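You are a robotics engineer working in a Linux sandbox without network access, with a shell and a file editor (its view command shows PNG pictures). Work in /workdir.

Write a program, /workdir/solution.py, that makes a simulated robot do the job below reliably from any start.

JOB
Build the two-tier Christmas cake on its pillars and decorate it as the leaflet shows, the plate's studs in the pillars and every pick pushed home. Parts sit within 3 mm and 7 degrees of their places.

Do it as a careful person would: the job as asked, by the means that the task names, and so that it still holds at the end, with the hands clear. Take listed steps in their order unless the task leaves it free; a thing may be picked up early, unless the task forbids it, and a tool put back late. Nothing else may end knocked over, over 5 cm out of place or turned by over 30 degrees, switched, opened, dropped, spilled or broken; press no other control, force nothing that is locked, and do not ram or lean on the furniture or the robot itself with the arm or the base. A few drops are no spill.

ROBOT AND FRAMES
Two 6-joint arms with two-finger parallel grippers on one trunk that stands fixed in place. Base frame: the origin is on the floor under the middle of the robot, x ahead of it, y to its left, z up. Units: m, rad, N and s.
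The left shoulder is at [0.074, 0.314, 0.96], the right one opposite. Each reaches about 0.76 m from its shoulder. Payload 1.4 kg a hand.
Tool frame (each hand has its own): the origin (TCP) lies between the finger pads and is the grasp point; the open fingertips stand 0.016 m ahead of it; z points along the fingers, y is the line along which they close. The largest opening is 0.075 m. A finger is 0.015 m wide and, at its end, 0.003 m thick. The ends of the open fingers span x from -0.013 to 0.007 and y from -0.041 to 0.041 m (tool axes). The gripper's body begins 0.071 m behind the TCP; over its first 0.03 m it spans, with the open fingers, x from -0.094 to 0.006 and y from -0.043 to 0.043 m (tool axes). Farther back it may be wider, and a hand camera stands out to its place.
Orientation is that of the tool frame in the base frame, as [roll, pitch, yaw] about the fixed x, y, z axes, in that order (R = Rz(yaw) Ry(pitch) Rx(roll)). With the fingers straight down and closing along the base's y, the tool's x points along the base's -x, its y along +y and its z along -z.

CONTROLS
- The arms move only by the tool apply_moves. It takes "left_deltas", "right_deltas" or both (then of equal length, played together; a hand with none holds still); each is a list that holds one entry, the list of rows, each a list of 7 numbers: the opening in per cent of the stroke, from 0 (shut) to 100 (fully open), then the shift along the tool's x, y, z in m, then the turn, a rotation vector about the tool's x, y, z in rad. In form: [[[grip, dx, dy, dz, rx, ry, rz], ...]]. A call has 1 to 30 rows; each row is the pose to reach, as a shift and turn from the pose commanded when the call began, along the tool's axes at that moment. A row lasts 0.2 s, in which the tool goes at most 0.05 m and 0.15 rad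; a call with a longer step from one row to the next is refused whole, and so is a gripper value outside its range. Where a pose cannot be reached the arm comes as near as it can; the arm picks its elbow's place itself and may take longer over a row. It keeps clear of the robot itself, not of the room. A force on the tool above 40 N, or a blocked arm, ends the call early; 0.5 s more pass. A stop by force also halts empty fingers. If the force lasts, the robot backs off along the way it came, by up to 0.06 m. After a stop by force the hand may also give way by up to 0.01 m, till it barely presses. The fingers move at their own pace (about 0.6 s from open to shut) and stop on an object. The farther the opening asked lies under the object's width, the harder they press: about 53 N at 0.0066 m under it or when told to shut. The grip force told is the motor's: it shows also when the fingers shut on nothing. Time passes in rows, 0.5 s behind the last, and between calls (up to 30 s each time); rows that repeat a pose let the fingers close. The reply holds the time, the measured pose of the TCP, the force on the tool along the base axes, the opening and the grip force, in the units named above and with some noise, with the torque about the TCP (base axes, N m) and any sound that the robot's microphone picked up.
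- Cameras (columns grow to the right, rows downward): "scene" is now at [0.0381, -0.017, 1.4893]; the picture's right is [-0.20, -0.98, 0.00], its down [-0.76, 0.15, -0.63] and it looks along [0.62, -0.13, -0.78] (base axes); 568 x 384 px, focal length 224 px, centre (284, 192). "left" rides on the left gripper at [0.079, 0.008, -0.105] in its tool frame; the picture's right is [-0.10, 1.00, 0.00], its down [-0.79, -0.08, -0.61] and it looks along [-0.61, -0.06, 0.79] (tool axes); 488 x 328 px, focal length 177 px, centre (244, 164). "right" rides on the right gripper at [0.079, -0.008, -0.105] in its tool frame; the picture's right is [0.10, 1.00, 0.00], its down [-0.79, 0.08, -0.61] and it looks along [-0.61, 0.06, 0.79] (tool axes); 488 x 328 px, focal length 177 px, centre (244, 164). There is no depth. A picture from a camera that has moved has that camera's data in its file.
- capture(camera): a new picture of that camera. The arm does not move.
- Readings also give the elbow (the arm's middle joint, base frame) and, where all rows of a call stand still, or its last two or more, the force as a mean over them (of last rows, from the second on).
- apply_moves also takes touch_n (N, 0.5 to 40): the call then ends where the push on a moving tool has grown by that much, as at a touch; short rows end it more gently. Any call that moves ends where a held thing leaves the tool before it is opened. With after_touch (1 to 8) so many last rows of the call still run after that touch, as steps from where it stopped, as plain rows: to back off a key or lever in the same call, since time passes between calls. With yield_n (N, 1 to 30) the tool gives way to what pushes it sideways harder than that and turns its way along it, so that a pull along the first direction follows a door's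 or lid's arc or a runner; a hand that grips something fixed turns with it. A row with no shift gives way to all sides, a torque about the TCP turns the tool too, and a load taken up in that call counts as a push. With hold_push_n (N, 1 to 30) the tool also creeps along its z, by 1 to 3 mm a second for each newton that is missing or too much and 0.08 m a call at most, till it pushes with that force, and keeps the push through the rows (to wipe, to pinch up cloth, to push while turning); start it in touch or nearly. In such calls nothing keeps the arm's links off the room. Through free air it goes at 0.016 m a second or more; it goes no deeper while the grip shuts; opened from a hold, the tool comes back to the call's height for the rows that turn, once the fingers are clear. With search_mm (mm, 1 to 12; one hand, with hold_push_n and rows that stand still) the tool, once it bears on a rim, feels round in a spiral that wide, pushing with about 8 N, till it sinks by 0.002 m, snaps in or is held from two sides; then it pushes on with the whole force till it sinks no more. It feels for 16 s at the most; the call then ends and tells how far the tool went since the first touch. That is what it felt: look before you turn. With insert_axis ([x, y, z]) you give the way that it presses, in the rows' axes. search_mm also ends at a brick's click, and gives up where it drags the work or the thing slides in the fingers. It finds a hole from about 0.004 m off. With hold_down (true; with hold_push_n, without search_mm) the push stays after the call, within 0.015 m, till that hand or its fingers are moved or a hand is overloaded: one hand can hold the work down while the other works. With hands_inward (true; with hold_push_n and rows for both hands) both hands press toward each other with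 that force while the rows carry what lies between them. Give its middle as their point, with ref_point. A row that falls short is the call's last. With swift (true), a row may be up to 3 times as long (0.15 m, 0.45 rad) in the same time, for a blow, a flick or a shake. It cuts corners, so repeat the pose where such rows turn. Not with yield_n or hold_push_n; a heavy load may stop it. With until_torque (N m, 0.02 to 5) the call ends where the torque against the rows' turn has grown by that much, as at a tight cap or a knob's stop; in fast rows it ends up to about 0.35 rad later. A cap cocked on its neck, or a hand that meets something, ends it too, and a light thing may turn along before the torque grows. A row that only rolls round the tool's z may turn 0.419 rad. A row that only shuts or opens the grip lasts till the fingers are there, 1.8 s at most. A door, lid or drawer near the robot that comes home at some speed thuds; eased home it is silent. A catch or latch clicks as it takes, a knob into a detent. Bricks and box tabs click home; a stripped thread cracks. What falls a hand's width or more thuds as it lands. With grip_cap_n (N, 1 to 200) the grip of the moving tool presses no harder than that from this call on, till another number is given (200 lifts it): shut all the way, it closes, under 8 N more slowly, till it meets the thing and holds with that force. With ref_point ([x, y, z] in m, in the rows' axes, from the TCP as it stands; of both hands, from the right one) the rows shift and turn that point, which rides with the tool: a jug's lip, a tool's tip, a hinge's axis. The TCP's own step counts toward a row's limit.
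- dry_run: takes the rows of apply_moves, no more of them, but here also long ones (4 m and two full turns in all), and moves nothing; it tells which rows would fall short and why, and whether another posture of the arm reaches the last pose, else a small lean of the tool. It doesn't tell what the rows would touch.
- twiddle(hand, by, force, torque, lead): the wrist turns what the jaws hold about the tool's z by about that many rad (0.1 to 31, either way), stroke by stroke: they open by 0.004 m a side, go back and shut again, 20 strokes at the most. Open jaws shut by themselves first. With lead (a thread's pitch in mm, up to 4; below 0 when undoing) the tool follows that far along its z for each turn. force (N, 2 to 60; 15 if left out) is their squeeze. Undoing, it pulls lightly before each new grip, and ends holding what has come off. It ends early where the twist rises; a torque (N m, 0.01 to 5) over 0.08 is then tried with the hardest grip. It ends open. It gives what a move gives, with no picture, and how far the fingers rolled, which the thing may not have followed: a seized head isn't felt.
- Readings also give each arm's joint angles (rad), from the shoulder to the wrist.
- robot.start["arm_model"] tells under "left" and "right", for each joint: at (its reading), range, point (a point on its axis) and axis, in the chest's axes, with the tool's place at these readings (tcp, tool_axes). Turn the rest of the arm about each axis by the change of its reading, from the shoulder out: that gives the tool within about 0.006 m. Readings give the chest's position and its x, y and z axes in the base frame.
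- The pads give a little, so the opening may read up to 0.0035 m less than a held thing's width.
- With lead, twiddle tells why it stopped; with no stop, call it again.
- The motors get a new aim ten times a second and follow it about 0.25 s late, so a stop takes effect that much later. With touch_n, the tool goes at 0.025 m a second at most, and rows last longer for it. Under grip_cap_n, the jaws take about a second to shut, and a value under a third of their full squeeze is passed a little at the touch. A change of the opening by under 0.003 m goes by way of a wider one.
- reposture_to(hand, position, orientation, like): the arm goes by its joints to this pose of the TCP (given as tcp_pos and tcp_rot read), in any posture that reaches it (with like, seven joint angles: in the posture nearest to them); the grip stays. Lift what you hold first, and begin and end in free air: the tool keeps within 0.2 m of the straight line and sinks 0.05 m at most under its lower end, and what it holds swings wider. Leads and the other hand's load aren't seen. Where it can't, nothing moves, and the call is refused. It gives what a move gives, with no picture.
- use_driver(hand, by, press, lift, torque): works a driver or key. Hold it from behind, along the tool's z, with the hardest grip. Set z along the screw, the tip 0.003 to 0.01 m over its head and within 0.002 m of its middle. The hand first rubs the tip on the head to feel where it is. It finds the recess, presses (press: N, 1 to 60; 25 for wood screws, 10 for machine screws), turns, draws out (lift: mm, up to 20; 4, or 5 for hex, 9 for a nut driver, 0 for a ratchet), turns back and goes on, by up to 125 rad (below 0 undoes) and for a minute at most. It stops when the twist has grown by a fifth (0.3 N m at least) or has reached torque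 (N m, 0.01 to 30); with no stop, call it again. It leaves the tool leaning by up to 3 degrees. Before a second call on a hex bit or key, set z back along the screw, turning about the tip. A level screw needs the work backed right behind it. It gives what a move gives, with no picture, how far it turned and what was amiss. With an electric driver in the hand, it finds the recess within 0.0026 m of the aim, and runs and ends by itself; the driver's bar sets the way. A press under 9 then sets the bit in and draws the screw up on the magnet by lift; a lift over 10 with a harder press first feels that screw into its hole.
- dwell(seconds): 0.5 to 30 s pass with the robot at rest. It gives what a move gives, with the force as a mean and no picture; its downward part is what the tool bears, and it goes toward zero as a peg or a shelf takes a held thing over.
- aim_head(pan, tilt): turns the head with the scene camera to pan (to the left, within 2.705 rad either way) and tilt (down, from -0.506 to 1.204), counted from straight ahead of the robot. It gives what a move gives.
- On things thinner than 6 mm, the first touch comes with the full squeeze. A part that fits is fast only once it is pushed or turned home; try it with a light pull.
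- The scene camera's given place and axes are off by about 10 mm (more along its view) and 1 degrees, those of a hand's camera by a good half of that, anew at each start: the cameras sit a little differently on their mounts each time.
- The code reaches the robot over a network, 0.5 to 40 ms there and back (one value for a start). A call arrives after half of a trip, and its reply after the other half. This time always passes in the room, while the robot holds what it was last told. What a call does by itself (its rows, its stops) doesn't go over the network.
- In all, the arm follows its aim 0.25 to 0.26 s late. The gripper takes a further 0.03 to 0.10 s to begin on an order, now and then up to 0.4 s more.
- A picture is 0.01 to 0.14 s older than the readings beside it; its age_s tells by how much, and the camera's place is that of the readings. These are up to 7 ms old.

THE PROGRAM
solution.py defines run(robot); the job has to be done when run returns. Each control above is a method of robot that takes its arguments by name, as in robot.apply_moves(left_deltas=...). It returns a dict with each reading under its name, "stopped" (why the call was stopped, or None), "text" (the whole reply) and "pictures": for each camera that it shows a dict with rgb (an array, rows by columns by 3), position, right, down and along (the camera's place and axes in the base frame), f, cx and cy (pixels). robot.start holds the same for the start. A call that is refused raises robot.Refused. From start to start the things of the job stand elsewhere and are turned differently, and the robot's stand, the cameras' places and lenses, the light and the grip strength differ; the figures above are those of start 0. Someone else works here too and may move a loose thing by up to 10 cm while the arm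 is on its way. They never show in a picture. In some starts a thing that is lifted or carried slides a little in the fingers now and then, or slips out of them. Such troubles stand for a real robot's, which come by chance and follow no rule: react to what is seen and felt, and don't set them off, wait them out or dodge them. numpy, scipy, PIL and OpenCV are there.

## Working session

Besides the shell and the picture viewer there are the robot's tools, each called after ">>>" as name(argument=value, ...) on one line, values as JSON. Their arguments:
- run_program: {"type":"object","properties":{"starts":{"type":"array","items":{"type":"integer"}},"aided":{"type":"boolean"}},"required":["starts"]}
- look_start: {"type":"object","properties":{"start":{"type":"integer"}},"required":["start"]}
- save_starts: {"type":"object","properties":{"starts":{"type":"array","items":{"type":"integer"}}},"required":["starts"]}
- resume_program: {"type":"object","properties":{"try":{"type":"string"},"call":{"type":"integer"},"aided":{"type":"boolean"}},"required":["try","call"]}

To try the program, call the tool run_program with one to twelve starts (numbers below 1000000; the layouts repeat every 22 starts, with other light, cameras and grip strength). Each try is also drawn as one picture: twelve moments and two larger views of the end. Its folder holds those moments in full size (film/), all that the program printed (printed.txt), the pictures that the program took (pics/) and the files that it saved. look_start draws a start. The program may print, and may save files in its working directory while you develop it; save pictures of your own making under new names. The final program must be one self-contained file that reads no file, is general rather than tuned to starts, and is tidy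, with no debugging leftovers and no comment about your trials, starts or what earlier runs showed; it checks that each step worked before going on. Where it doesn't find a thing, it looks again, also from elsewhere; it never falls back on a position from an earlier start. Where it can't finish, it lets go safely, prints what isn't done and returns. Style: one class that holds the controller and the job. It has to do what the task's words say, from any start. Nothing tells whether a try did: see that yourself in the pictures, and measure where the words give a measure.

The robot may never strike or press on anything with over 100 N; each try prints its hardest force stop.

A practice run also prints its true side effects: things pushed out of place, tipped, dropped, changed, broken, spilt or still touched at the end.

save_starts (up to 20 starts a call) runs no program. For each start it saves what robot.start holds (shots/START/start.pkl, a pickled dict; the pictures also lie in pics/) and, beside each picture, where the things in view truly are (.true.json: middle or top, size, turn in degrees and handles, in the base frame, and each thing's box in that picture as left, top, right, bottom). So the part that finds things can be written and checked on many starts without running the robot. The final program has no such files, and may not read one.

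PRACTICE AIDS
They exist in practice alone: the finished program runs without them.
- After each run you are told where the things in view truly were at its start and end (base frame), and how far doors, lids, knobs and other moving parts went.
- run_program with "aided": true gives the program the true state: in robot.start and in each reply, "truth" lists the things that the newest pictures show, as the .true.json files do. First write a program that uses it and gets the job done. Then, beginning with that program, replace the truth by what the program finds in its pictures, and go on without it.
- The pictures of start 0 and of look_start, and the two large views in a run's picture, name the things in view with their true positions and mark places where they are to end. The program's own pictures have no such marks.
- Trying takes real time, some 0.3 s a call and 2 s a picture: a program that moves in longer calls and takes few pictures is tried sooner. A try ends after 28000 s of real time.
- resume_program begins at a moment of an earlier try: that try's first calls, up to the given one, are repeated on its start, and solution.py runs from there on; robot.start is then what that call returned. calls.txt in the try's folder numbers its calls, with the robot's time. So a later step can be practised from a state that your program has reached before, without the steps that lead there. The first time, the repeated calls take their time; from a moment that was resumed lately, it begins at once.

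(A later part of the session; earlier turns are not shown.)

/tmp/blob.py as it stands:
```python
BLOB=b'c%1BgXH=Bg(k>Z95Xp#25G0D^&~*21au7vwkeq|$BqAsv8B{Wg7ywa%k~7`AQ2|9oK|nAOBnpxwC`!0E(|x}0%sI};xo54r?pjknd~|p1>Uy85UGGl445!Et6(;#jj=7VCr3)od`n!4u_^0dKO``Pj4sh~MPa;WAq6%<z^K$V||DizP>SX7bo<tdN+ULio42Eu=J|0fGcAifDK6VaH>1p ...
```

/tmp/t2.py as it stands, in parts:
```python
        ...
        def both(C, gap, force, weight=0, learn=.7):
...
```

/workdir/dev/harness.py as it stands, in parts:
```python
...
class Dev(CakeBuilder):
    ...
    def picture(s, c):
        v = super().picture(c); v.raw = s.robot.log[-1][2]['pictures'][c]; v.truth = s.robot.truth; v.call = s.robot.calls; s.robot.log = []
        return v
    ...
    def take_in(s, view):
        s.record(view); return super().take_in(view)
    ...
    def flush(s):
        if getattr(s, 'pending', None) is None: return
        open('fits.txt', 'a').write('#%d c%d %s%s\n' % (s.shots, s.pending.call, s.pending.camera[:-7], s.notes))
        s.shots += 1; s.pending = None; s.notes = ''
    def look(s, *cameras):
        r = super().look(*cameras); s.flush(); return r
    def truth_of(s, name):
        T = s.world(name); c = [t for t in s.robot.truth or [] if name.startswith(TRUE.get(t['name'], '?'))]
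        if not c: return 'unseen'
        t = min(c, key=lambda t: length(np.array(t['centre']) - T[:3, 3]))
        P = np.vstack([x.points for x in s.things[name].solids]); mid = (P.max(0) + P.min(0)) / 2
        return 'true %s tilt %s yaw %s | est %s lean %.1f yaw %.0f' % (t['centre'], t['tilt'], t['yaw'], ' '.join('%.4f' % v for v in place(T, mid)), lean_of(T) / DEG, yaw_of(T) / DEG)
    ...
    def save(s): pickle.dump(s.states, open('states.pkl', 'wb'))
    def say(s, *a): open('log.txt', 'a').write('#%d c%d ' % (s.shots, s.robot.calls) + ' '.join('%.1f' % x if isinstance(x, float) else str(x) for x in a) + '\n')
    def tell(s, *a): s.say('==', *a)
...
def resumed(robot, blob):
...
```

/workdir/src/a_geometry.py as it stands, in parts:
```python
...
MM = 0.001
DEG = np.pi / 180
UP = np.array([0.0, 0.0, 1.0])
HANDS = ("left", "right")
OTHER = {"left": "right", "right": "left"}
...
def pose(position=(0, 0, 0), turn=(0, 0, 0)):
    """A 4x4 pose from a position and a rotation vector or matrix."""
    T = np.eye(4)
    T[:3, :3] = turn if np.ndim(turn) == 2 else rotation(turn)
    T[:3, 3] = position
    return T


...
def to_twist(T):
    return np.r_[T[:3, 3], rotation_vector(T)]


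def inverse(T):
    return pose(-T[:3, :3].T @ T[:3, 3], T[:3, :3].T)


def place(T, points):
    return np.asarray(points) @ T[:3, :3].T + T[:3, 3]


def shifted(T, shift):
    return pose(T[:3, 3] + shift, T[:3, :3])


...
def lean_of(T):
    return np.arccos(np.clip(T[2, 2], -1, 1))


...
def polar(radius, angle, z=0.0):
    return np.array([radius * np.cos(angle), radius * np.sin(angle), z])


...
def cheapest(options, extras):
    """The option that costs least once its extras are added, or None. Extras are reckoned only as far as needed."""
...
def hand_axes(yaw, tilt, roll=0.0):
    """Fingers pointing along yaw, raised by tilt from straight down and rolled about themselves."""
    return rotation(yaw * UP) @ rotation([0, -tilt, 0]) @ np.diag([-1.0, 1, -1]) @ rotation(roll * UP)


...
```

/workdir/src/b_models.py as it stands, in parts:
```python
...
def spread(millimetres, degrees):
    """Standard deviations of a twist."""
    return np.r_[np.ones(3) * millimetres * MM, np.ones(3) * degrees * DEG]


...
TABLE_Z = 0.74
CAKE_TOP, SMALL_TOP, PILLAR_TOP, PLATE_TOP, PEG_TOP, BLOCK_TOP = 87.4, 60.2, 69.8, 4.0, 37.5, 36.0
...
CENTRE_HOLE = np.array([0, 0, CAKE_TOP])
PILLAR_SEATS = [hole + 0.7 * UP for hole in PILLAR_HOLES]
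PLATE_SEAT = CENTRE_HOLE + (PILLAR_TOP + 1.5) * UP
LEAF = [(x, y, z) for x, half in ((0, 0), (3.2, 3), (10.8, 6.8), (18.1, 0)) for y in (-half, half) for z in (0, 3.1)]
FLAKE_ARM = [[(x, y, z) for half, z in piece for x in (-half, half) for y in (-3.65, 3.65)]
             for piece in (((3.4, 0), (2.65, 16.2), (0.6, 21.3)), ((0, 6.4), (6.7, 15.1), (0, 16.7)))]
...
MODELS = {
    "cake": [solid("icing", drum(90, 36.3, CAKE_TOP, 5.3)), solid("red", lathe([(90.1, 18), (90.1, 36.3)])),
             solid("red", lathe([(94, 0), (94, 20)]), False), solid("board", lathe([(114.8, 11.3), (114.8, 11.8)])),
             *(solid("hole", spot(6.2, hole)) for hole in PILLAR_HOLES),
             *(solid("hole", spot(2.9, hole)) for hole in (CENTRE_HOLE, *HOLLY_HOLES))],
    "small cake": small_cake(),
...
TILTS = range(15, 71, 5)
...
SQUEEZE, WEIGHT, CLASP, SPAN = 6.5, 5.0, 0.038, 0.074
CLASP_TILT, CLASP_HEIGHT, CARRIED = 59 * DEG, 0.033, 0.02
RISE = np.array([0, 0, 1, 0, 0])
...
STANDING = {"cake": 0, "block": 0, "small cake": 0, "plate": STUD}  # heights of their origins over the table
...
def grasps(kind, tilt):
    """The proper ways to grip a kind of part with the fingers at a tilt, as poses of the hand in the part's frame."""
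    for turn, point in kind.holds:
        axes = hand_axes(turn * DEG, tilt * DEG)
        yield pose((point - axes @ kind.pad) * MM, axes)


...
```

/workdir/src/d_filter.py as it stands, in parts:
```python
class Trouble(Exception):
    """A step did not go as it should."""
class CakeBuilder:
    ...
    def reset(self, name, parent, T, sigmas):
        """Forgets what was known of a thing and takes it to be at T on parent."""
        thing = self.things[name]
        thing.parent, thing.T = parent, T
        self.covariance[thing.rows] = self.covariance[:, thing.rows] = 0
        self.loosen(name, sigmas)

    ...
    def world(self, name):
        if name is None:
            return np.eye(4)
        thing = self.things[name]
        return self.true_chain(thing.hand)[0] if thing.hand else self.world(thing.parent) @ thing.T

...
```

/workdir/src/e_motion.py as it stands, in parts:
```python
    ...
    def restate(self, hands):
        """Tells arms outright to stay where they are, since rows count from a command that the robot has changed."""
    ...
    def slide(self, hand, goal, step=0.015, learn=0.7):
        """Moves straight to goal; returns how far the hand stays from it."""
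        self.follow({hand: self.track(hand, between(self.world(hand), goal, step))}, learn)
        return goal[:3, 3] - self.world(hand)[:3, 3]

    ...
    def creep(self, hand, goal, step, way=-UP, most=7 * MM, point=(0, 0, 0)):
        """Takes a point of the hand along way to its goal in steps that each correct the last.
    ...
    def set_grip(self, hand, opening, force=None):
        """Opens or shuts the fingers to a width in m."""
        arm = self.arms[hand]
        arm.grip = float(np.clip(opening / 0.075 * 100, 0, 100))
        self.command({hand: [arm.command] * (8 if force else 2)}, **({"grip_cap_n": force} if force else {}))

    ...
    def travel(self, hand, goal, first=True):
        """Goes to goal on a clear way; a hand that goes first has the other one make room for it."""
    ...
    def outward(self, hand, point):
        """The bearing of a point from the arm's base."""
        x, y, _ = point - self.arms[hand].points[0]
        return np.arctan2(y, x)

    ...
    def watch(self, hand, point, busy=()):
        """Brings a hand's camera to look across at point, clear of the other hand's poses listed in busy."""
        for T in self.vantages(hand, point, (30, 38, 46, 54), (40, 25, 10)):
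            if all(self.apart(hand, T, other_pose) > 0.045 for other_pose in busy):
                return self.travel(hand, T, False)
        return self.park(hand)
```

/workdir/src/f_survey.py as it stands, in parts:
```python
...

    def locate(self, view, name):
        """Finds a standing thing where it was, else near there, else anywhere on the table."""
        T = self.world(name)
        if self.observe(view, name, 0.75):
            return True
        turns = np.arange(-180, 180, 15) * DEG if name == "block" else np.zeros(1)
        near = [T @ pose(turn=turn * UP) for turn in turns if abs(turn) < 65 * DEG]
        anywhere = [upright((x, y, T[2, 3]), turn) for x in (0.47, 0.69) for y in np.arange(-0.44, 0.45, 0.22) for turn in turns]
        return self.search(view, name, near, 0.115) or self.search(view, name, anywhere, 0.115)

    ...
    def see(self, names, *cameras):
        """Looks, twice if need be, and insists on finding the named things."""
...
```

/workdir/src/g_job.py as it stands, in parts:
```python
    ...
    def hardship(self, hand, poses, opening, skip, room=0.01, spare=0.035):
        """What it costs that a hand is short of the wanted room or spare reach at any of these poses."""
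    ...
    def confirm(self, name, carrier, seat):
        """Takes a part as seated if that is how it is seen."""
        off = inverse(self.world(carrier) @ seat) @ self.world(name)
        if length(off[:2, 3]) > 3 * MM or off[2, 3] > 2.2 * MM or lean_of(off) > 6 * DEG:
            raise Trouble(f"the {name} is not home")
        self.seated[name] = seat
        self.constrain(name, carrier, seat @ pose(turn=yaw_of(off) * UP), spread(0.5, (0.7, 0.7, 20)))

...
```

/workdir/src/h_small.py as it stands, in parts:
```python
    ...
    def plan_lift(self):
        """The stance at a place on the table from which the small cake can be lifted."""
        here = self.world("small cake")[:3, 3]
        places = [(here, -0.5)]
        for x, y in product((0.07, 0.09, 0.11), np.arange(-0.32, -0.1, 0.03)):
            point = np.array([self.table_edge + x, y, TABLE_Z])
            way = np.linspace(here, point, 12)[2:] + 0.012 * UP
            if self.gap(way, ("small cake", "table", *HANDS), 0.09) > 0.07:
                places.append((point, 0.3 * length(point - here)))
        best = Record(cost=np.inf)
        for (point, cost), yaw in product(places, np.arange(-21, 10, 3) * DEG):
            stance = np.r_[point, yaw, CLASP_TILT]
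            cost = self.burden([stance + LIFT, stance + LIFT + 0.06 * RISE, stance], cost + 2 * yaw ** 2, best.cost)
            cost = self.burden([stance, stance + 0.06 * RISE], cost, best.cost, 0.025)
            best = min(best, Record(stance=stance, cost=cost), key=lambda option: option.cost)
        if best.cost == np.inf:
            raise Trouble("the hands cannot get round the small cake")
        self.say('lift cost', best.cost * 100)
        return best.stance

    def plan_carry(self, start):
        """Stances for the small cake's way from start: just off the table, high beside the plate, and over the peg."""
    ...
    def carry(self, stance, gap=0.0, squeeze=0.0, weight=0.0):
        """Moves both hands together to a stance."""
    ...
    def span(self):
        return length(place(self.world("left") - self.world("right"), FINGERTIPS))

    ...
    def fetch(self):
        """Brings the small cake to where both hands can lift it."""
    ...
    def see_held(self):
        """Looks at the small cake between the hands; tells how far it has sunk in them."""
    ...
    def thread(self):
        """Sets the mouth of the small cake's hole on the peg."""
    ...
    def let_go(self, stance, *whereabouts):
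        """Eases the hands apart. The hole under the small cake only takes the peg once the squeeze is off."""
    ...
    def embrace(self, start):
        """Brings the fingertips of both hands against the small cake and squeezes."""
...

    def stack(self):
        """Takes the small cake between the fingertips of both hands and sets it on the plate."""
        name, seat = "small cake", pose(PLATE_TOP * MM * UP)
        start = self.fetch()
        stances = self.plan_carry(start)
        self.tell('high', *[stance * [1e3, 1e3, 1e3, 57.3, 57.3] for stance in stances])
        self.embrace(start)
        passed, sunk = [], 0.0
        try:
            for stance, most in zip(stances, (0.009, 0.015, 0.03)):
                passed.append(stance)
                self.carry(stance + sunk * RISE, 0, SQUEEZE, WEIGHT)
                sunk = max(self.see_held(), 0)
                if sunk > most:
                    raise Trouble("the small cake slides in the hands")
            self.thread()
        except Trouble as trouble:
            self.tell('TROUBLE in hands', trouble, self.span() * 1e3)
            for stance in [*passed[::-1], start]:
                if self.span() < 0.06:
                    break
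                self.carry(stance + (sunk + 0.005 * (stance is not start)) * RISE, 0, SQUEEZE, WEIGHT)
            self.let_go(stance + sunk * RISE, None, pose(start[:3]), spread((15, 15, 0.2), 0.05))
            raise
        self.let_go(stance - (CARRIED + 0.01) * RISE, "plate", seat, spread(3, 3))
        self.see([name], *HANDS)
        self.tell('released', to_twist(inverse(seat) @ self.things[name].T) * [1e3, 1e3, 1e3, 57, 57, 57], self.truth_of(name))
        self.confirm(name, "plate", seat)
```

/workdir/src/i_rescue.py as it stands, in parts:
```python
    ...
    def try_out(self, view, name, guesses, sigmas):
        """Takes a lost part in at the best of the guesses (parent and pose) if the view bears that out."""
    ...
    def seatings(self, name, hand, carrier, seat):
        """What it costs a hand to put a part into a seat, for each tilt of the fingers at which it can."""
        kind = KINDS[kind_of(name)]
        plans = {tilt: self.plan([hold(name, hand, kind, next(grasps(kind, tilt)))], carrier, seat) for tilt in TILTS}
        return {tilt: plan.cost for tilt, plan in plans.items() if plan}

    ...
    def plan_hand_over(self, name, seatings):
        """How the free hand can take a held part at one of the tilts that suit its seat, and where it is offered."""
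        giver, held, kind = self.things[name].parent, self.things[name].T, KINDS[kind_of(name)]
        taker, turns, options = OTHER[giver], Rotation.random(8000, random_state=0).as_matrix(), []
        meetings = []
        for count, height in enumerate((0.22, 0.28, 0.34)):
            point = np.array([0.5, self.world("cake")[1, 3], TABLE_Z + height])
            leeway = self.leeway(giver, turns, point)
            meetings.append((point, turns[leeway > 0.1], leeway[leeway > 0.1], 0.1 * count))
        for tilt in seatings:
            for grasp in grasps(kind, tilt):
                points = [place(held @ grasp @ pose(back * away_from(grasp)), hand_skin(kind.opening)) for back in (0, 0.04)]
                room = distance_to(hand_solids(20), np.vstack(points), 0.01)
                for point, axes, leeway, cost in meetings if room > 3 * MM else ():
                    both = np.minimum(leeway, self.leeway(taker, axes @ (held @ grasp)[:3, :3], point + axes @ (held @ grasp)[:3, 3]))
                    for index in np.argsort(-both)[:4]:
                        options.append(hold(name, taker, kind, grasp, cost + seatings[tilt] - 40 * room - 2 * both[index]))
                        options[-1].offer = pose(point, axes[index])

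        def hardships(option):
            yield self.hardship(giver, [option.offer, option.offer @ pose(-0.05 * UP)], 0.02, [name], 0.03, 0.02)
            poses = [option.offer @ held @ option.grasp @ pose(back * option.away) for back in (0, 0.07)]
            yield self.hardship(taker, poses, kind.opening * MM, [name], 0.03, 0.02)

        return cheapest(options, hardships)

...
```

```bash
cd /workdir && cat src/c_pictures.py
```

```text
# ---------------------------------------------------------------- pictures

def likeness(colour, rgb):
    """How well pixels match one of the colours of the job, from 0 to 1."""
    red, green, blue = np.moveaxis(rgb + 2, -1, 0)
    warm, yellow = (red - green) / (red + green), (green - blue) / (green + blue)
    bright = np.maximum(red, green)
    if colour in ("icing", "white", "board"):
        return ramp(warm, 0.17, 0.12) * ramp(warm, -0.08, -0.04) * ramp(yellow, 0.17, 0.11) * ramp(bright, 55, 80)
    if colour == "red":
        return ramp(warm - 0.5 * yellow, 0.2, 0.32) * ramp(bright, 35, 55)
    if colour == "green":
        return ramp(warm, -0.06, -0.18)
    if colour == "gold":
        return ramp(yellow, 0.34, 0.46) * ramp(warm, 0, 0.05) * ramp(warm, 0.36, 0.3) * ramp(bright, 40, 60)
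    if colour == "wood":
        return ramp(yellow - warm, 0.0, 0.04) * ramp(yellow, 0.1, 0.15) * ramp(yellow, 0.5, 0.42) * ramp(warm, 0.04, 0.08)
    return ramp(bright, 190, 150) * ramp(warm, 0.2, 0.13) * ramp(warm, -0.12, -0.06)


def border(colours, inner, outer):
    """How much pairs of pixels look like the inside and outside of an outline; axis 0 goes with colours."""
    score = ramp(length(inner - outer), 4, 40)
    for colour in set(colours):
        rows = colours == colour
        a, b = inner[rows], outer[rows]
        lighter = (a.sum(-1) + 5) / (b.sum(-1) + 5)
        if colour == "hole":
            score[rows] *= ramp(lighter, 0.97, 0.88) * likeness("icing", b)
        elif colour == "dot":
            score[rows] *= ramp((a[..., 2] + 2) / (a[..., 0] + 2) - (b[..., 2] + 2) / (b[..., 0] + 2), -0.04, -0.15)
        elif colour == "dark":
            score[rows] *= likeness(colour, a) * np.maximum(ramp(lighter, 1.0, 0.85), 1 - likeness(colour, b))
        elif colour == "pin":
            score[rows] *= likeness("white", a) * (1 - likeness("white", b))
        elif colour == "side":
            score[rows] *= likeness("wood", a) * (1 - 0.5 * likeness("wood", b))
        elif colour == "wood":
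            score[rows] *= likeness(colour, a) * ramp(lighter, 1.0, 1.15)
        else:
            inside, outside = likeness(colour, a), likeness(colour, b)
            unblurred = likeness(colour, np.maximum(1.5 * a - 0.5 * b, 0)) if colour in ("gold", "green", "red") else 0
            score[rows] *= np.maximum(inside * (1 - 0.5 * outside), 0.4 * unblurred * (1 - outside))
    return score


def pixels(view, points):
    return points[..., :2] / np.maximum(points[..., 2:], MM) * view.focal + view.centre


def rays(view, uv):
    directions = np.c_[(uv - view.centre) / view.focal, np.ones(len(uv))]
    return directions / length(directions)[:, None]


def sample(view, uv, method=cv2.INTER_CUBIC):
    return cv2.remap(view.image, uv.astype("f4"), None, method, borderMode=cv2.BORDER_REPLICATE)


def in_view(view, uv, margin=3):
    return ((uv > margin) & (uv < np.array(view.image.shape[1::-1]) - 1 - margin)).all(-1)


def cast(directions, scene):
    """Distance and colour of what camera rays meet first; scene lists (solids, pose before the camera)."""
    nearest, colours = np.full(len(directions), np.inf), np.full(len(directions), "", "U8")
    for solids, T in scene:
        eye, local = inverse(T)[:3, 3], directions @ T[:3, :3]
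        for body in solids:
            to_middle = body.middle - eye
            along = local @ to_middle
            rows = np.flatnonzero((to_middle @ to_middle - along ** 2 < body.radius ** 2) & (along > -body.radius))
            if len(rows):
                rate = local[rows] @ body.planes[:, :3].T + 1e-12
                meets = -(body.planes[:, :3] @ eye + body.planes[:, 3]) / rate
                enters = np.where(rate < 0, meets, 0).max(1)
                hit = (enters > 0.03) & (enters < np.minimum(np.where(rate > 0, meets, np.inf).min(1), nearest[rows]))
                nearest[rows[hit]], colours[rows[hit]] = enters[hit], body.colour
    return nearest, colours


def outline(view, solids, T, others):
    """Points along the visible outline of a thing, in its own frame, with their normals in the picture."""
    found = [np.zeros((0, 7))]
    for index, body in enumerate(solids):
        seen = place(T, body.points)
        if not body.traced or seen[:, 2].min() < 5 * MM:
            continue
        uv = pixels(view, seen)
        first = cv2.convexHull(uv.astype("f4"), returnPoints=False)[:, 0]
        second = np.roll(first, -1)
        sides = uv[second] - uv[first]
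        spans = length(sides) + 1e-9
        ends = np.r_[0, np.cumsum(spans)]
        count = int(np.clip(ends[-1] / 2.5, 6, 260))
        marks = (np.arange(count) + 0.5) * ends[-1] / count
        k = np.searchsorted(ends, marks) - 1
        share = (marks - ends[k]) / spans[k]
        near, far = (1 - share) / seen[first[k], 2], share / seen[second[k], 2]
        points = (body.points[first[k]].T * near + body.points[second[k]].T * far) / (near + far)
        depth = np.full(count, abs(cv2.contourArea(uv[first].astype("f4"))) / ends[-1] * 1.5)
        found.append(np.c_[points.T, sides[k, 1] / spans[k], -sides[k, 0] / spans[k], np.full(count, index), depth])
    found = np.vstack(found)
    found = found[in_view(view, pixels(view, place(T, found[:, :3])))]
    seen = place(T, found[:, :3])
    uv, normals, distance = pixels(view, seen), found[:, 3:5], length(seen)
    colours = np.array([solids[int(index)].colour for index in found[:, 5]], "U8")
    probes = np.vstack([rays(view, uv + gap * normals) for gap in (-np.minimum(found[:, 6:], 1.0), 0.1, 1.5)])
    own, shown = (column.reshape(3, -1) for column in cast(probes, [(solids, T)]))
    blocked = cast(probes, others)[0].reshape(3, -1).min(0)
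    keep = ((shown[0] == colours) & (shown[1:] != colours).all(0) & (blocked > distance - 6 * MM)
            & (own.min(0) > distance - 25 * MM))
    return Record(points=found[keep, :3], normals=normals[keep], colours=colours[keep], depths=found[keep, 6])


def find_edges(view, uv, line, reach):
    """The offset along each normal to the best edge within reach, and the trust in it."""
    steps = np.arange(-reach - 3, reach + 3.01, 0.5)
    probes = uv[:, None] + steps[:, None] * line.normals[:, None]
    tangents = line.normals[:, None, ::-1] * [1, -1]
    profile = sum(sample(view, probes + side * tangents) for side in (-0.8, 0, 0.8)) / 3
    slope = length(gaussian_filter1d(profile, 1.3, axis=1, order=1))
    peaks = (slope >= np.roll(slope, 1, 1)) & (slope > np.roll(slope, -1, 1)) & (abs(steps) <= reach)
    fitness = border(line.colours, np.roll(profile, 3, 1), np.roll(profile, -3, 1)) * peaks * in_view(view, probes, 2)
    rows = np.arange(len(uv))
    best = np.clip((fitness * np.exp(-0.5 * (steps / reach) ** 2)).argmax(1), 1, len(steps) - 2)
    before, peak, after = (slope[rows, best + side] for side in (-1, 0, 1))
    fraction = np.clip((before - after) / np.minimum(before - 2 * peak + after, -1e-6), -1, 1)
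    return steps[best] + 0.25 * fraction, ramp(fitness[rows, best], 0.03, 0.4)


def pixel_motion(view, T, points):
    """How the pixels of a thing's points move with a twist of the thing."""
    seen = place(T, points)
    lens = np.zeros((len(points), 2, 3))
    lens[:, 0, 0] = lens[:, 1, 1] = 1
    lens[:, :, 2] = -seen[:, :2] / seen[:, 2:]
    linear = (lens * view.focal / seen[:, 2, None, None]) @ T[:3, :3]
    return np.concatenate([linear, np.cross(points[:, None], linear)], 2)


def rate_moves(view, line, uv, step):
    """How well an outline fits the picture at each of its places uv (points by places), tried step pixels apart."""
    gap = np.clip(np.minimum(step, line.depths), 1.2, 8)[:, None, None] * line.normals[:, None]
    inner, outer = (sample(view, uv + side * gap, cv2.INTER_LINEAR) for side in (-1, 1))
    return (border(line.colours, inner, outer) * in_view(view, uv)).mean(0)


def thinned(line, count):
    rows = np.random.default_rng(0).permutation(len(line.points))[:count]
    return Record(**{key: column[rows] for key, column in vars(line).items()})


def scan(view, pieces, level, reach):
    """The best rating and shift of pieces (solids, pose before the camera) moved up to reach along the axes level."""
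    lines = [outline(view, solids, T, []) for solids, T in pieces]
    for line, (_, T) in zip(lines, pieces):
        line.points = place(T, line.points)
    line = Record(**{key: np.concatenate([vars(line)[key] for line in lines]) for key in vars(lines[0])})
    if len(line.points) < 8:
        return 0.0, np.zeros(2)
    line = thinned(line, 80)
    step = np.clip(np.median(line.depths) / 2, 1.5, 5)
    count = int(reach * view.focal / line.points[:, 2].mean() / step) + 1
    marks = np.linspace(-reach, reach, 2 * min(count, 25) + 1)
    shifts = np.array(list(product(marks, marks)))
    ratings = rate_moves(view, line, pixels(view, line.points[:, None] + shifts @ level.T), step)
    return ratings.max(), shifts[ratings.argmax()]


def search_outline(view, line, T, spread):
    """The likeliest twist of a thing under a wide prior, by repeated sampling about the best guesses."""
    random = np.random.default_rng(0)
    line, root = thinned(line, 90), np.linalg.cholesky(spread)
    uv, motion = pixels(view, place(T, line.points)), pixel_motion(view, T, line.points)
    guesses = random.normal(size=(2000, 6)) * 1.3
    for _ in range(5):
        moves = (motion @ root @ guesses.T).transpose(0, 2, 1)
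        scatter = np.median((moves * line.normals[:, None]).sum(2).std(1))
        fitness = rate_moves(view, line, uv[:, None] + moves, 0.6 * scatter) - 0.008 * (guesses ** 2).sum(1)
        best = guesses[np.argsort(-fitness)[:15]]
        noise = random.multivariate_normal(np.zeros(6), 0.5 * np.cov(best.T), 600)
        guesses = np.vstack([best, best[random.integers(15, size=600)] + noise])
    return root @ best[:4].mean(0)


def fit_outline(view, solids, T, others, spread):
    """Fits a thing expected at T before the camera, with the twist covariance spread, to the picture."""
    line = outline(view, solids, T, others)
    if len(line.points) < 8:
        return None
    across = np.einsum("ni,nij->nj", line.normals, pixel_motion(view, T, line.points))
    unsure = np.percentile(np.sqrt(((across @ spread) * across).sum(1)), 80)
    twist = np.r_[search_outline(view, line, T, spread) if unsure > 1.3 else np.zeros(6), 0.0]
    prior = np.zeros((7, 7))
    prior[:6, :6], prior[6, 6] = np.linalg.inv(spread), 1 / 0.15 ** 2  # the last unknown is the blur's bias
    for reach in (4.0, 2.5, 2.0) if unsure > 1.3 else (2.5, 2.0):
        guess = T @ from_twist(twist)
        if unsure > 1.3:
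            line = outline(view, solids, guess, others)
            if len(line.points) < 8:
                return None
        uv = pixels(view, place(guess, line.points))
        offsets, trust = find_edges(view, uv, line, reach)
        slopes = np.einsum("ni,nij->nj", line.normals, pixel_motion(view, guess, line.points))
        slopes = np.c_[slopes, np.ones(len(uv))]
        measured = offsets + slopes[:, :6] @ twist[:6]
        for scale in (reach / 2, reach / 3, reach / 4, reach / 4):
            misses = measured - slopes @ twist
            weights = trust / (1 + (misses / scale) ** 2) ** 1.5 / 0.5 ** 2
            information = slopes.T @ (slopes * weights[:, None])
            twist = np.linalg.solve(information + prior, slopes.T @ (weights * measured))
    agrees = (trust * (abs(measured - slopes @ twist) < 0.8))[~np.isin(line.colours, ("pin", "dot"))]
    if len(agrees) < 8:
        return None
    after = np.linalg.inv(np.linalg.inv(information + prior)[:6, :6])
    return Record(information=after - prior[:6, :6], pull=after @ twist[:6], twist=twist[:6], support=agrees.mean(),
                  count=len(agrees), surprise=np.sqrt(twist[:6] @ prior[:6, :6] @ twist[:6]))


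def paint(view, solids, T):
    """A picture that numbers the solids from 1, as they would show at T before the camera."""
    canvas = np.zeros(view.evidence.shape[1:], "u1")
    for index in np.argsort([-place(T, body.middle)[2] for body in solids]).tolist():
        uv = pixels(view, place(T, solids[index].points))
        cv2.fillConvexPoly(canvas, cv2.convexHull(np.int32(16 * uv)), index + 1, shift=4)
    return canvas


def cropped(view, point, radius):
    """The evidence round a point; pixels in which a known thing stands before it do not count."""
    seen = place(view.from_world, point)
    half = int(1.5 * radius * view.focal / seen[2]) + 4
    left, top = np.clip(pixels(view, seen).astype(int) - half, 0, np.array(view.depth.shape[::-1]) - 1)
    window = np.s_[..., top:top + 2 * half, left:left + 2 * half]
    return Record(evidence=view.evidence[window] * (view.depth[window] > length(seen) - 0.02), focal=view.focal,
                  centre=view.centre - (left, top), from_world=view.from_world)


def search_pose(views, solids, point):
    """The pose near point, however turned, in which solids cover most of the evidence in the views."""
    random, points = np.random.default_rng(0), skin([body for body in solids if body.colour != "pin"])
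    middle, radius = points.mean(0), length(points - points.mean(0)).max()
    views = [cropped(view, point, radius + 0.025) for view in views]

    def rated(T):
        rating = sum(np.take_along_axis(view.evidence, paint(view, solids, view.from_world @ T @ pose(-middle))[None], 0).sum()
                     for view in views)
        return Record(T=T, rating=rating)

    def climb(best, tries, size):
        for twist in random.normal(size=(tries, 6)) * spread(4, 15) * size:
            best = max(best, rated(best.T @ from_twist(twist * (random.random(6) < 0.5))), key=lambda guess: guess.rating)
        return best

    guesses = [rated(pose(point, turn)) for turn in Rotation.random(500, random_state=0).as_matrix()]
    for count, tries, size in ((40, 40, 1), (12, 100, 0.7), (4, 200, 0.35)):
        guesses = [climb(guess, tries, size) for guess in sorted(guesses, key=lambda guess: -guess.rating)[:count]]
    return max(guesses, key=lambda guess: guess.rating).T @ pose(-middle)
```

```bash
cd /workdir && cat dev/blob.py && ls runs | tail -20 && ls runs/052_start101 && grep -n "c79[0-9]\|c80[0-9]" runs/052_start101/log.txt | cut -c1-260 | head -20; grep -n "c65[5-9]\|c66[0-9]" runs/051_start58/log.txt | cut -c1-260 | tail -12
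```

```text
"""blob.py run tag [state index] -> /tmp/blob.py; prints the call to resume from"""
import sys,pickle,zlib,base64,re
calls,d=pickle.load(open(f'/workdir/runs/{sys.argv[1]}/ck_{sys.argv[2]}.pkl','rb'))
if len(sys.argv)>3:
    i=int(sys.argv[3]); S=pickle.load(open(f'/workdir/runs/{sys.argv[1]}/states.pkl','rb'))
    things,d['covariance'],d['arms']=pickle.loads(S[i][0])
    for n,(p,T,rows) in things.items(): d['things'][n].parent,d['things'][n].T=p,T
    L=open(f'/workdir/runs/{sys.argv[1]}/fits.txt').read().splitlines(); calls=int(L[i].split()[1][1:]); print(L[i][:60])
    while i+1<len(L) and int(L[i+1].split()[1][1:])==calls+1: i+=1; calls+=1
for n,t in d['things'].items():
    if n!='table' and t.solids: t.solids=()
for a in d['arms'].values(): a.opening=None
d['reading']={}
open('/tmp/blob.py','w').write('BLOB=%r\n'%base64.b85encode(zlib.compress(pickle.dumps((calls,d))))); print('call',calls)
051_start51
051_start54
051_start58
051_start60
051_start64
052_start100
052_start101
052_start102
052_start103
052_start104
052_start105
052_start11
052_start29
052_start33
052_start40
052_start47
052_start58
053_start102
054_start102
055_start102
calls.txt
ck_holly.pkl
ck_pillar.pkl
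ck_plate.pkl
ck_small.pkl
ck_tree.pkl
ck_trouble27.pkl
ck_trouble29.pkl
ck_trouble483.pkl
ck_trouble798.pkl
ck_trouble804.pkl
ck_trouble806.pkl
ck_trouble808.pkl
film
film.png
fits.txt
log.txt
pics
printed.txt
solution.py
states.pkl
163:#233 c790 let go 64.2 [1.2, 2.1, 0.3] [-3.3, -2.7, 0.5]
164:#233 c791 let go 72.6 [-0.6, 0.4, 0.4] [1.5, -0.5, -0.4]
165:#233 c792 let go 87.2 [0.3, 0.3, 0.4] [1.7, 1.1, -0.1]
166:#233 c793 let go 102.4 [-1.1, -0.7, 0.8] [2.7, 0.3, 0.3]
167:#233 c794 carry [630.2 20.9 925.5] 20.0 0.0 span 110.1 (array([4.6, 3.7, -3.9]), [-2.4, 0.0, -0.5]) (array([5.5, -6.1, -0.1]), [1.4, 0.5, -1.0])
168:#237 c798 == TROUBLE the small cake is not seen where it should be 1054.2
169:#237 c798 checkpoint trouble798
170:#237 c804 == TROUBLE the hands cannot get round the small cake 1075.3
171:#238 c804 checkpoint trouble804
172:#238 c806 == TROUBLE the hands cannot get round the small cake 1076.6
173:#239 c806 checkpoint trouble806
174:#239 c808 == TROUBLE the hands cannot get round the small cake 1078.0
175:#240 c808 checkpoint trouble808
176:#240 c808 == GAVE UP it went wrong too often 1078.0
137:#202 c655 held [-0.3 -0.4 33.0] [0.7 -10.1 -3.1] [20.9 2.3 -42.6 1.8 -10.1 -2.4] span 74.4 true [0.536, -0.018, 0.961] tilt 10 yaw -129.0 | est 0.5201 -0.0237 0.9613 lean 10.1 yaw -3 854.1
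138:#202 c656 let go 78.7 [0.0, 2.0, 0.1] [1.2, -1.4, 0.2]
139:#202 c657 let go 88.8 [0.4, 0.5, 1.1] [0.2, -1.2, 1.7]
140:#202 c658 let go 102.6 [1.6, 0.1, 0.9] [0.2, -0.8, 0.2]
141:#202 c659 carry [527.2 -22.3 926.1] 20.0 0.0 span 118.0 (array([0.4, 0.9, -0.4]), [-2.5, -0.2, -0.5]) (array([3.0, -1.0, 1.2]), [-3.2, 0.1, 0.0])
142:#206 c663 == released [2.0 -1.9 21.7 -5.0 -21.6 -4.7] true [0.533, -0.017, 0.951] tilt 22 yaw -131.0 | est 0.5172 -0.0254 0.9522 lean 22.1 yaw 20
143:#206 c663 == TROUBLE the small cake is not home 861.5
144:#206 c663 checkpoint trouble663
```

```bash
cd /workdir && python3 - <<'EOF'
import re
p='src/h_small.py'; s=open(p).read()
old=s[s.index("    def stack(self):"):]
new='''    def hoist(self):
        """Takes the small cake between the fingertips of both hands and lets it go over the peg."""
        start = self.fetch()
        stances = self.plan_carry(start)
        self.tell('high', *[stance * [1e3, 1e3, 1e3, 57.3, 57.3] for stance in stances])
        self.embrace(start)
        passed, sunk = [], 0.0
        try:
            for stance, most in zip(stances, (0.009, 0.015, 0.03)):
                passed.append(stance)
                self.carry(stance + sunk * RISE, 0, SQUEEZE, WEIGHT)
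                sunk = max(self.see_held(), 0)
                if sunk > most:
                    raise Trouble("the small cake slides in the hands")
            self.thread()
        except Trouble:
            self.tell('TROUBLE in hands', self.span() * 1e3)
            for stance in [*passed[::-1], start]:
                if self.span() < 0.06:
                    break
                self.carry(stance + (sunk + 0.005 * (stance is not start)) * RISE, 0, SQUEEZE, WEIGHT)
            self.let_go(stance + sunk * RISE, None, pose(start[:3]), spread((15, 15, 0.2), 0.05))
            raise
        self.let_go(stance - (CARRIED + 0.01) * RISE, "plate", SMALL_SEAT, spread(3, 3))

    def find_on_peg(self, *hands):
        """Looks for the small cake on the plate, where it sits flat or hangs askew; tells how far it leans."""
        name = "small cake"
        askew = [pose(0.025 * UP, polar(20 * DEG, angle)) for angle in np.arange(0, 360, 30) * DEG]
        view = self.picture(hands[0])
        self.things[name].solids = ()
        self.take_in(view)
        if not self.try_out(view, name, [("plate", T) for T in (SMALL_SEAT, *askew)], spread(3, (4, 4, 0.5))):
            self.stand(name)
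            raise Trouble("the small cake is not on the plate")
        self.see([name], *hands)
        self.tell('on peg', to_twist(inverse(SMALL_SEAT) @ self.things[name].T) * [1e3, 1e3, 1e3, 57, 57, 57], self.truth_of(name))
        return lean_of(self.things[name].T)

    def settle(self):
        """Presses lightly on the high side of a small cake that hangs askew on the peg."""
        name, options = "small cake", []
        T, tips = self.world(name), np.array([0.007, 0, 0.016])
        point = place(T, polar(0.035, np.arctan2(T[2, 1], T[2, 0]), SMALL_TOP * MM))
        sink = point[2] - place(self.world("plate") @ SMALL_SEAT, SMALL_TOP * MM * UP)[2]
        for hand, tilt, swing in product(HANDS, TILTS, (0, -0.4, 0.4)):
            axes = hand_axes(self.outward(hand, point) + swing, tilt * DEG)
            options.append(Record(hand=hand, touch=pose(point - axes @ tips, axes), cost=tilt * DEG + abs(swing)))

        def hardships(option):
            yield self.hardship(option.hand, [shifted(option.touch, up * UP) for up in (0.03, -sink)], 0.02, [name])
            yield self.hardship(option.hand, [shifted(option.touch, 0.008 * UP)], 0.02, [], 0.008, 0.01)

        best = cheapest(options, hardships)
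        if not best:
            raise Trouble("no hand can reach the small cake's top")
        hand, above = best.hand, shifted(best.touch, 0.03 * UP)
        self.set_grip(hand, 0.02)
        self.travel(hand, above)
        self.say('settle', hand, sink * 1e3, self.creep(hand, shifted(best.touch, -sink * UP), 1.5 * MM, most=0.011), self.reading[hand + '_force'])
        self.creep(hand, shifted(best.touch, -sink * UP), 1.5 * MM, most=0.011)
        self.slide(hand, above)

    def stack(self):
        """Sets the small cake on the plate, unless it is there already, and sees that it sits flat."""
        if self.things["small cake"].parent is None:
            self.hoist()
        else:
            self.flank()
        if self.find_on_peg(*HANDS) > 6 * DEG:
            self.settle()
            self.flank()
            self.find_on_peg(*HANDS)
        self.confirm("small cake", "plate", SMALL_SEAT)

    def flank(self):
        """Brings both hands' cameras to look at the plate's peg."""
        for hand in HANDS:
            self.watch(hand, place(self.world("plate"), PEG_TOP * MM * UP), [self.world(OTHER[hand])])
'''
s=s.replace(old,new)
s=s.replace("        self.creep(hand, shifted(best.touch, -sink * UP), 1.5 * MM, most=0.011)\n","")
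open(p,'w').write(s)
p='src/b_models.py'; s=open(p).read()
s=s.replace("PLATE_SEAT = CENTRE_HOLE + (PILLAR_TOP + 1.5) * UP\n","PLATE_SEAT = CENTRE_HOLE + (PILLAR_TOP + 1.5) * UP\nSMALL_SEAT = pose(PLATE_TOP * MM * UP)\n")
open(p,'w').write(s)
p='src/f_survey.py'; s=open(p).read()
s=s.replace('''    def locate(self, view, name):''','''    def stand(self, name):
        """Takes a thing that is lost to be standing on the table, for the next survey to find."""
        x, y, _ = self.world(name)[:3, 3]
        self.things[name].solids = MODELS[name]
        self.reset(name, None, pose((x, y, TABLE_Z + STANDING[name] * MM)), spread((15, 15, 0.2), 0.05))

    def locate(self, view, name):''')
open(p,'w').write(s)
EOF
python3 dev/blob.py 051_start58 trouble663
cat > /tmp/t10.py <<'EOF'
def run(robot):
    b = resumed(robot, BLOB)
    try:
        b.restate(HANDS)
        b.tell('lean', b.find_on_peg(*HANDS) / DEG)
        b.settle(); b.flank(); b.find_on_peg(*HANDS)
        b.confirm("small cake", "plate", SMALL_SEAT)
    except Trouble as e:
        b.tell('GAVE UP', e, b.reading['time'])
    finally:
        b.flush(); b.save()
EOF
python3 dev/build.py dev/harness.py /tmp/blob.py /tmp/t10.py && python3 dev/names.py
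```

```text
call 663
undefined set()
self.? set()
unused {'run', 'felt', '__getattr__', 'build'}
```

>>> resume_program(try="051_start58", call=663, aided=true)

```text
start 58: the program ran to its end; ended at 918 s after 54 calls; force stops 0; side effects: none; picture: runs/056_start58/film.png
truly, at the start (base frame, m): large fruit cake middle [0.541, -0.016, 0.783], turned -95.0 degrees; cake pillar middle [0.629, 0.292, 0.817], turned -116.0 degrees; holly pick middle [0.495, 0.352, 0.773], turned -116.0 degrees; cake pillar middle [0.603, 0.238, 0.817], turned -116.0 degrees; holly pick middle [0.469, 0.3, 0.773], turned -76.0 degrees; cake pillar middle [0.577, 0.185, 0.817], turned -116.0 degrees; holly pick middle [0.442, 0.248, 0.773], turned -36.0 degrees; sugar fir tree middle [0.543, 0.301, 0.792], turned -116.0 degrees; separator plate middle [0.526, -0.436, 0.763], turned -103.0 degrees; small fruit cake middle [0.476, -0.247, 0.77], turned -121.0 degrees; snowflake topper middle [0.512, 0.238, 0.789], turned -116.0 degrees; pillar block middle [0.54, 0.269, 0.758], turned -116.0 degrees
truly, at the end (base frame, m): large fruit cake middle [0.541, -0.016, 0.783], turned -95.0 degrees; cake pillar middle [0.52, 0.031, 0.825], turned -151.0 degrees; holly pick middle [0.472, -0.014, 0.824], turned 176.0 degrees; cake pillar middle [0.512, -0.059, 0.825], turned -150.0 degrees; holly pick middle [0.583, 0.039, 0.824], turned -115.0 degrees; cake pillar middle [0.594, -0.02, 0.825], turned -132.0 degrees; holly pick middle [0.573, -0.078, 0.824], turned -64.0 degrees; sugar fir tree middle [0.541, -0.016, 0.843], turned -149.0 degrees; separator plate middle [0.542, -0.016, 0.912], turned -95.0 degrees; small fruit cake middle [0.543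, -0.016, 0.932], turned -142.0 degrees; snowflake topper middle [0.512, 0.238, 0.789], turned -116.0 degrees; pillar block middle [0.54, 0.269, 0.758], turned -116.0 degrees; two-tier fruitcake leaflet middle [0.813, -0.007, 0.873], turned -94.0 degrees
```

```bash
cd /workdir && cut -c1-250 runs/056_start58/log.txt; cat runs/056_start58/fits.txt | cut -c1-220
```

```text
c664 == reposture
c665 == reposture
#0 c666 == tried small cake True true [0.533, -0.017, 0.951] tilt 22 yaw -131.0 | est 0.5164 -0.0240 0.9522 lean 22.1 yaw 22
#3 c668 == on peg [1.7 -1.1 21.8 -5.7 -21.5 -2.6] true [0.533, -0.017, 0.951] tilt 22 yaw -131.0 | est 0.5166 -0.0246 0.9523 lean 22.1 yaw 22
#3 c668 == lean 22.3
#3 c711 settle right 30.5 True [2.9, 2.8, 0.9]
#3 c715 == tried small cake True true [0.543, -0.016, 0.932] tilt 0 yaw -142.0 | est 0.5273 -0.0236 0.9327 lean 0.0 yaw 24
#6 c717 == on peg [1.2 -1.1 -0.0 0.1 -0.2 -0.1] true [0.543, -0.016, 0.932] tilt 0 yaw -142.0 | est 0.5275 -0.0233 0.9327 lean 0.2 yaw 24
#0 c666 left left:127/0.93/0.5 ALL:277/0.72/1.6 cake:14/0.73/0.7 plate:130/0.70/2.1! right:11/0.00/0.0! tree:23/0.83/0.7 holly3:27/0.85/1.2 pillar1:53/0.94/0.7 pillar2:28/0.86/0.4 pillar3:49/0.80/1.0 plate:130/0.67/2.4 r
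#1 c667 left left:127/0.91/0.5 ALL:403/0.83/1.0 cake:13/0.68/0.9! smallcake:148/0.89/0.3 plate:119/0.75/2.0 tree:23/0.83/0.5 holly3:27/0.78/1.0 pillar1:53/0.98/0.4 pillar2:28/0.87/0.8 pillar3:48/0.88/0.9 cake:13/0.69/1.0
#2 c668 right right:146/0.84/0.8 ALL:509/0.77/1.7 cake:9/0.78/0.2 block:56/0.81/0.2 smallcake:196/0.89/1.3 plate:85/0.74/1.1 tree:44/1.00/1.1 holly2:31/0.80/0.9 pillar1:24/0.84/1.0 pillar2:58/0.81/1.3 pillar3:51/0.74/0.4
#3 c715 left left:127/0.98/0.7 ALL:307/0.62/2.2 cake:48/0.81/0.4 plate:153/0.48/1.5! right:45/0.98/1.1 tree:17/0.94/1.6 holly2:45/0.81/0.7 pillar1:29/0.94/0.2 pillar2:20/0.64/0.5! pillar3:11/0.12/0.1! plate:155/0.47/2.4!
#4 c716 left left:127/0.98/0.7 ALL:455/0.75/0.9 cake:48/0.73/0.5 smallcake:214/0.77/0.2 plate:89/0.80/2.4 right:45/0.98/1.0 tree:17/0.94/1.2 holly2:45/0.87/0.6 pillar1:29/0.92/0.3 pillar2:20/0.56/0.4! pillar3:11/0.29/0.1
#5 c717 right right:139/0.96/0.8 ALL:573/0.84/3.0 cake:47/0.96/1.6 block:121/0.88/2.0 smallcake:249/0.87/1.4 plate:82/0.73/2.5 left:69/0.85/2.6 snowflake:29/0.86/0.8 holly3:41/0.83/1.1 pillar2:10/0.58/0.6! pillar2:10/0.5
```

```bash
cd /workdir && python3 - <<'EOF'
p='src/h_small.py'; s=open(p).read()
old=s[s.index("    def find_on_peg(self, *hands):"):s.index("    def settle(self):")]
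new='''    def find_on_peg(self):
        """Looks for the small cake on the plate, where it sits flat or hangs askew; tells how far it leans."""
        name = "small cake"
        self.reset(name, "plate", SMALL_SEAT, spread(3, 3))
        if name not in self.look(*HANDS):
            askew = [pose(0.025 * UP, polar(20 * DEG, angle)) for angle in np.arange(0, 360, 30) * DEG]
            if not any(self.try_out(self.picture(hand), name, [("plate", T) for T in (SMALL_SEAT, *askew)], spread(3, 4))
                       for hand in HANDS):
                self.stand(name)
                raise Trouble("the small cake is not on the plate")
        self.see([name], *HANDS)
        self.tell('on peg', to_twist(inverse(SMALL_SEAT) @ self.things[name].T) * [1e3, 1e3, 1e3, 57, 57, 57], self.truth_of(name))
        return lean_of(self.things[name].T)

    def flank(self):
        """Brings both hands' cameras to look at the plate's peg."""
        for hand in HANDS:
            self.watch(hand, place(self.world("plate"), PEG_TOP * MM * UP), [self.world(OTHER[hand])])

'''
s=s.replace(old,new)
s=s[:s.rindex("\n    def flank(self):")]
s=s.replace("find_on_peg(*HANDS)","find_on_peg()")
s=s.replace("""        self.say('settle', hand, sink * 1e3, self.creep(hand, shifted(best.touch, -sink * UP), 1.5 * MM, most=0.011), self.reading[hand + '_force'])
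""","""        self.creep(hand, shifted(best.touch, -sink * UP), 1.5 * MM, most=0.011)
        self.say('settle', hand, sink * 1e3, self.reading[hand + '_force'])
""")
s=s.replace("for x, y in product((0.07, 0.09, 0.11), np.arange(-0.32, -0.1, 0.03)):","for x, y in product((0.06, 0.075, 0.09, 0.11), np.arange(-0.32, -0.1, 0.02)):")
open(p,'w').write(s)
p='src/i_rescue.py'; s=open(p).read()
s=s.replace("cost + seatings[tilt] - 40 * room - 2 * both[index]))","cost + seatings[tilt] - 40 * room - 3 * min(both[index], 0.35)))")
s=s.replace("next(grasps(kind, tilt)))], carrier, seat)","next(grasps(kind, tilt)), 1.5 * tilt * DEG)], carrier, seat)")
open(p,'w').write(s)
EOF
tail -32 src/h_small.py; cat /tmp/f2.py | head -40; cat /tmp/d4.py
```

```text
        T, tips = self.world(name), np.array([0.007, 0, 0.016])
        point = place(T, polar(0.035, np.arctan2(T[2, 1], T[2, 0]), SMALL_TOP * MM))
        sink = point[2] - place(self.world("plate") @ SMALL_SEAT, SMALL_TOP * MM * UP)[2]
        for hand, tilt, swing in product(HANDS, TILTS, (0, -0.4, 0.4)):
            axes = hand_axes(self.outward(hand, point) + swing, tilt * DEG)
            options.append(Record(hand=hand, touch=pose(point - axes @ tips, axes), cost=tilt * DEG + abs(swing)))

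        def hardships(option):
            yield self.hardship(option.hand, [shifted(option.touch, up * UP) for up in (0.03, -sink)], 0.02, [name])
            yield self.hardship(option.hand, [shifted(option.touch, 0.008 * UP)], 0.02, [], 0.008, 0.01)

        best = cheapest(options, hardships)
        if not best:
            raise Trouble("no hand can reach the small cake's top")
        hand, above = best.hand, shifted(best.touch, 0.03 * UP)
        self.set_grip(hand, 0.02)
        self.travel(hand, above)
        self.creep(hand, shifted(best.touch, -sink * UP), 1.5 * MM, most=0.011)
        self.say('settle', hand, sink * 1e3, self.reading[hand + '_force'])
        self.slide(hand, above)

    def stack(self):
        """Sets the small cake on the plate, unless it is there already, and sees that it sits flat."""
        if self.things["small cake"].parent is None:
            self.hoist()
        else:
            self.flank()
        if self.find_on_peg() > 6 * DEG:
            self.settle()
            self.flank()
            self.find_on_peg()
        self.confirm("small cake", "plate", SMALL_SEAT)
import sys; sys.path.insert(0,'/workdir/dev')
exec(open('/workdir/dev/off.py').read())
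CakeBuilder.say=lambda s,*a: print(' ',*['%.0f'%x if isinstance(x,float) else x for x in a],end='')
K=np.array([1e3,1e3,1e3,57.3,57.3])
for st in eval(sys.argv[1]):
    b=ideal(st); t0=time.time(); print(st,(b.world('cake')[:2,3]*1e3).round(),end='')
    b.reset('plate','cake',pose(PLATE_SEAT*MM),spread(1,1))
    for n,h in zip(('tree','holly 1','holly 2','holly 3','pillar 1','pillar 2','pillar 3'),(CENTRE_HOLE,*HOLLY_HOLES,*PILLAR_SEATS)): b.reset(n,'cake',pose(h*MM),spread(1,1))
    try:
        s=b.plan_lift(); print(' ',(s*K).round().astype(int),end=''); low,high,end=b.plan_carry(s); print(' ',(high*K).round().astype(int),(end*K).round().astype(int)[3:],end='')
    except Trouble as e: print(e,end='')
    print(' %.0fs'%(time.time()-t0))
exec(open('/tmp/d0.py').read())
for kind in sys.argv[1:]:
  for run,d,T in pickle.load(open('/tmp/found_%s.pkl'%kind,'rb')):
    b,v,t=restore(run,d['states'][1]); n=d['name']; b.table_edge=.35; b.reset(n,None,T,spread(1,1)); t0=time.time()
    holes={'tree':[CENTRE_HOLE],'holly':HOLLY_HOLES,'pillar':PILLAR_SEATS}[kind]
    hole=max(holes,key=lambda hole: length(place(b.world("cake"), hole * MM) - b.arms["left"].points[0])); seat=pose(hole*MM)
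    msg='%s %s t%d %s'%(run[9:],n,d['truth']['tilt'],d['truth']['centre'])
    S={h:b.seatings(n,h,'cake',seat) for h in HANDS}; msg+=' seat %d/%d %.0fs'%(len(S['left']),len(S['right']),time.time()-t0); t0=time.time()
    try:
        q=b.plan_pick_up(n,[h for h in HANDS if S[OTHER[h]]]); msg+=' %s %s t%.0f %.2f %.0fs'%('pinch' if q.kind.force==25 else 'BODY',q.hand,180-lean_of(q.grasp)/DEG,q.cost,time.time()-t0); t0=time.time()
        b.reset(n,q.hand,inverse(q.grasp),spread(1,1)); b.arms[q.hand].load=n
        h=b.plan_hand_over(n,S[OTHER[q.hand]])
        msg+=' over %s %.0fs'%('t%.0f %.2f z%.2f %s %s'%(180-lean_of(h.grasp)/DEG,h.cost,h.offer[2,3],(b.reach(q.hand,h.offer)[0][3:]/DEG).round().astype(int),(b.reach(h.hand,h.offer@b.things[n].T@h.grasp)[0][3:]/DEG).round().astype(int)) if h else '-',time.time()-t0)
    except Trouble as e: msg+=' '+str(e)
    print(msg,flush=True)
```

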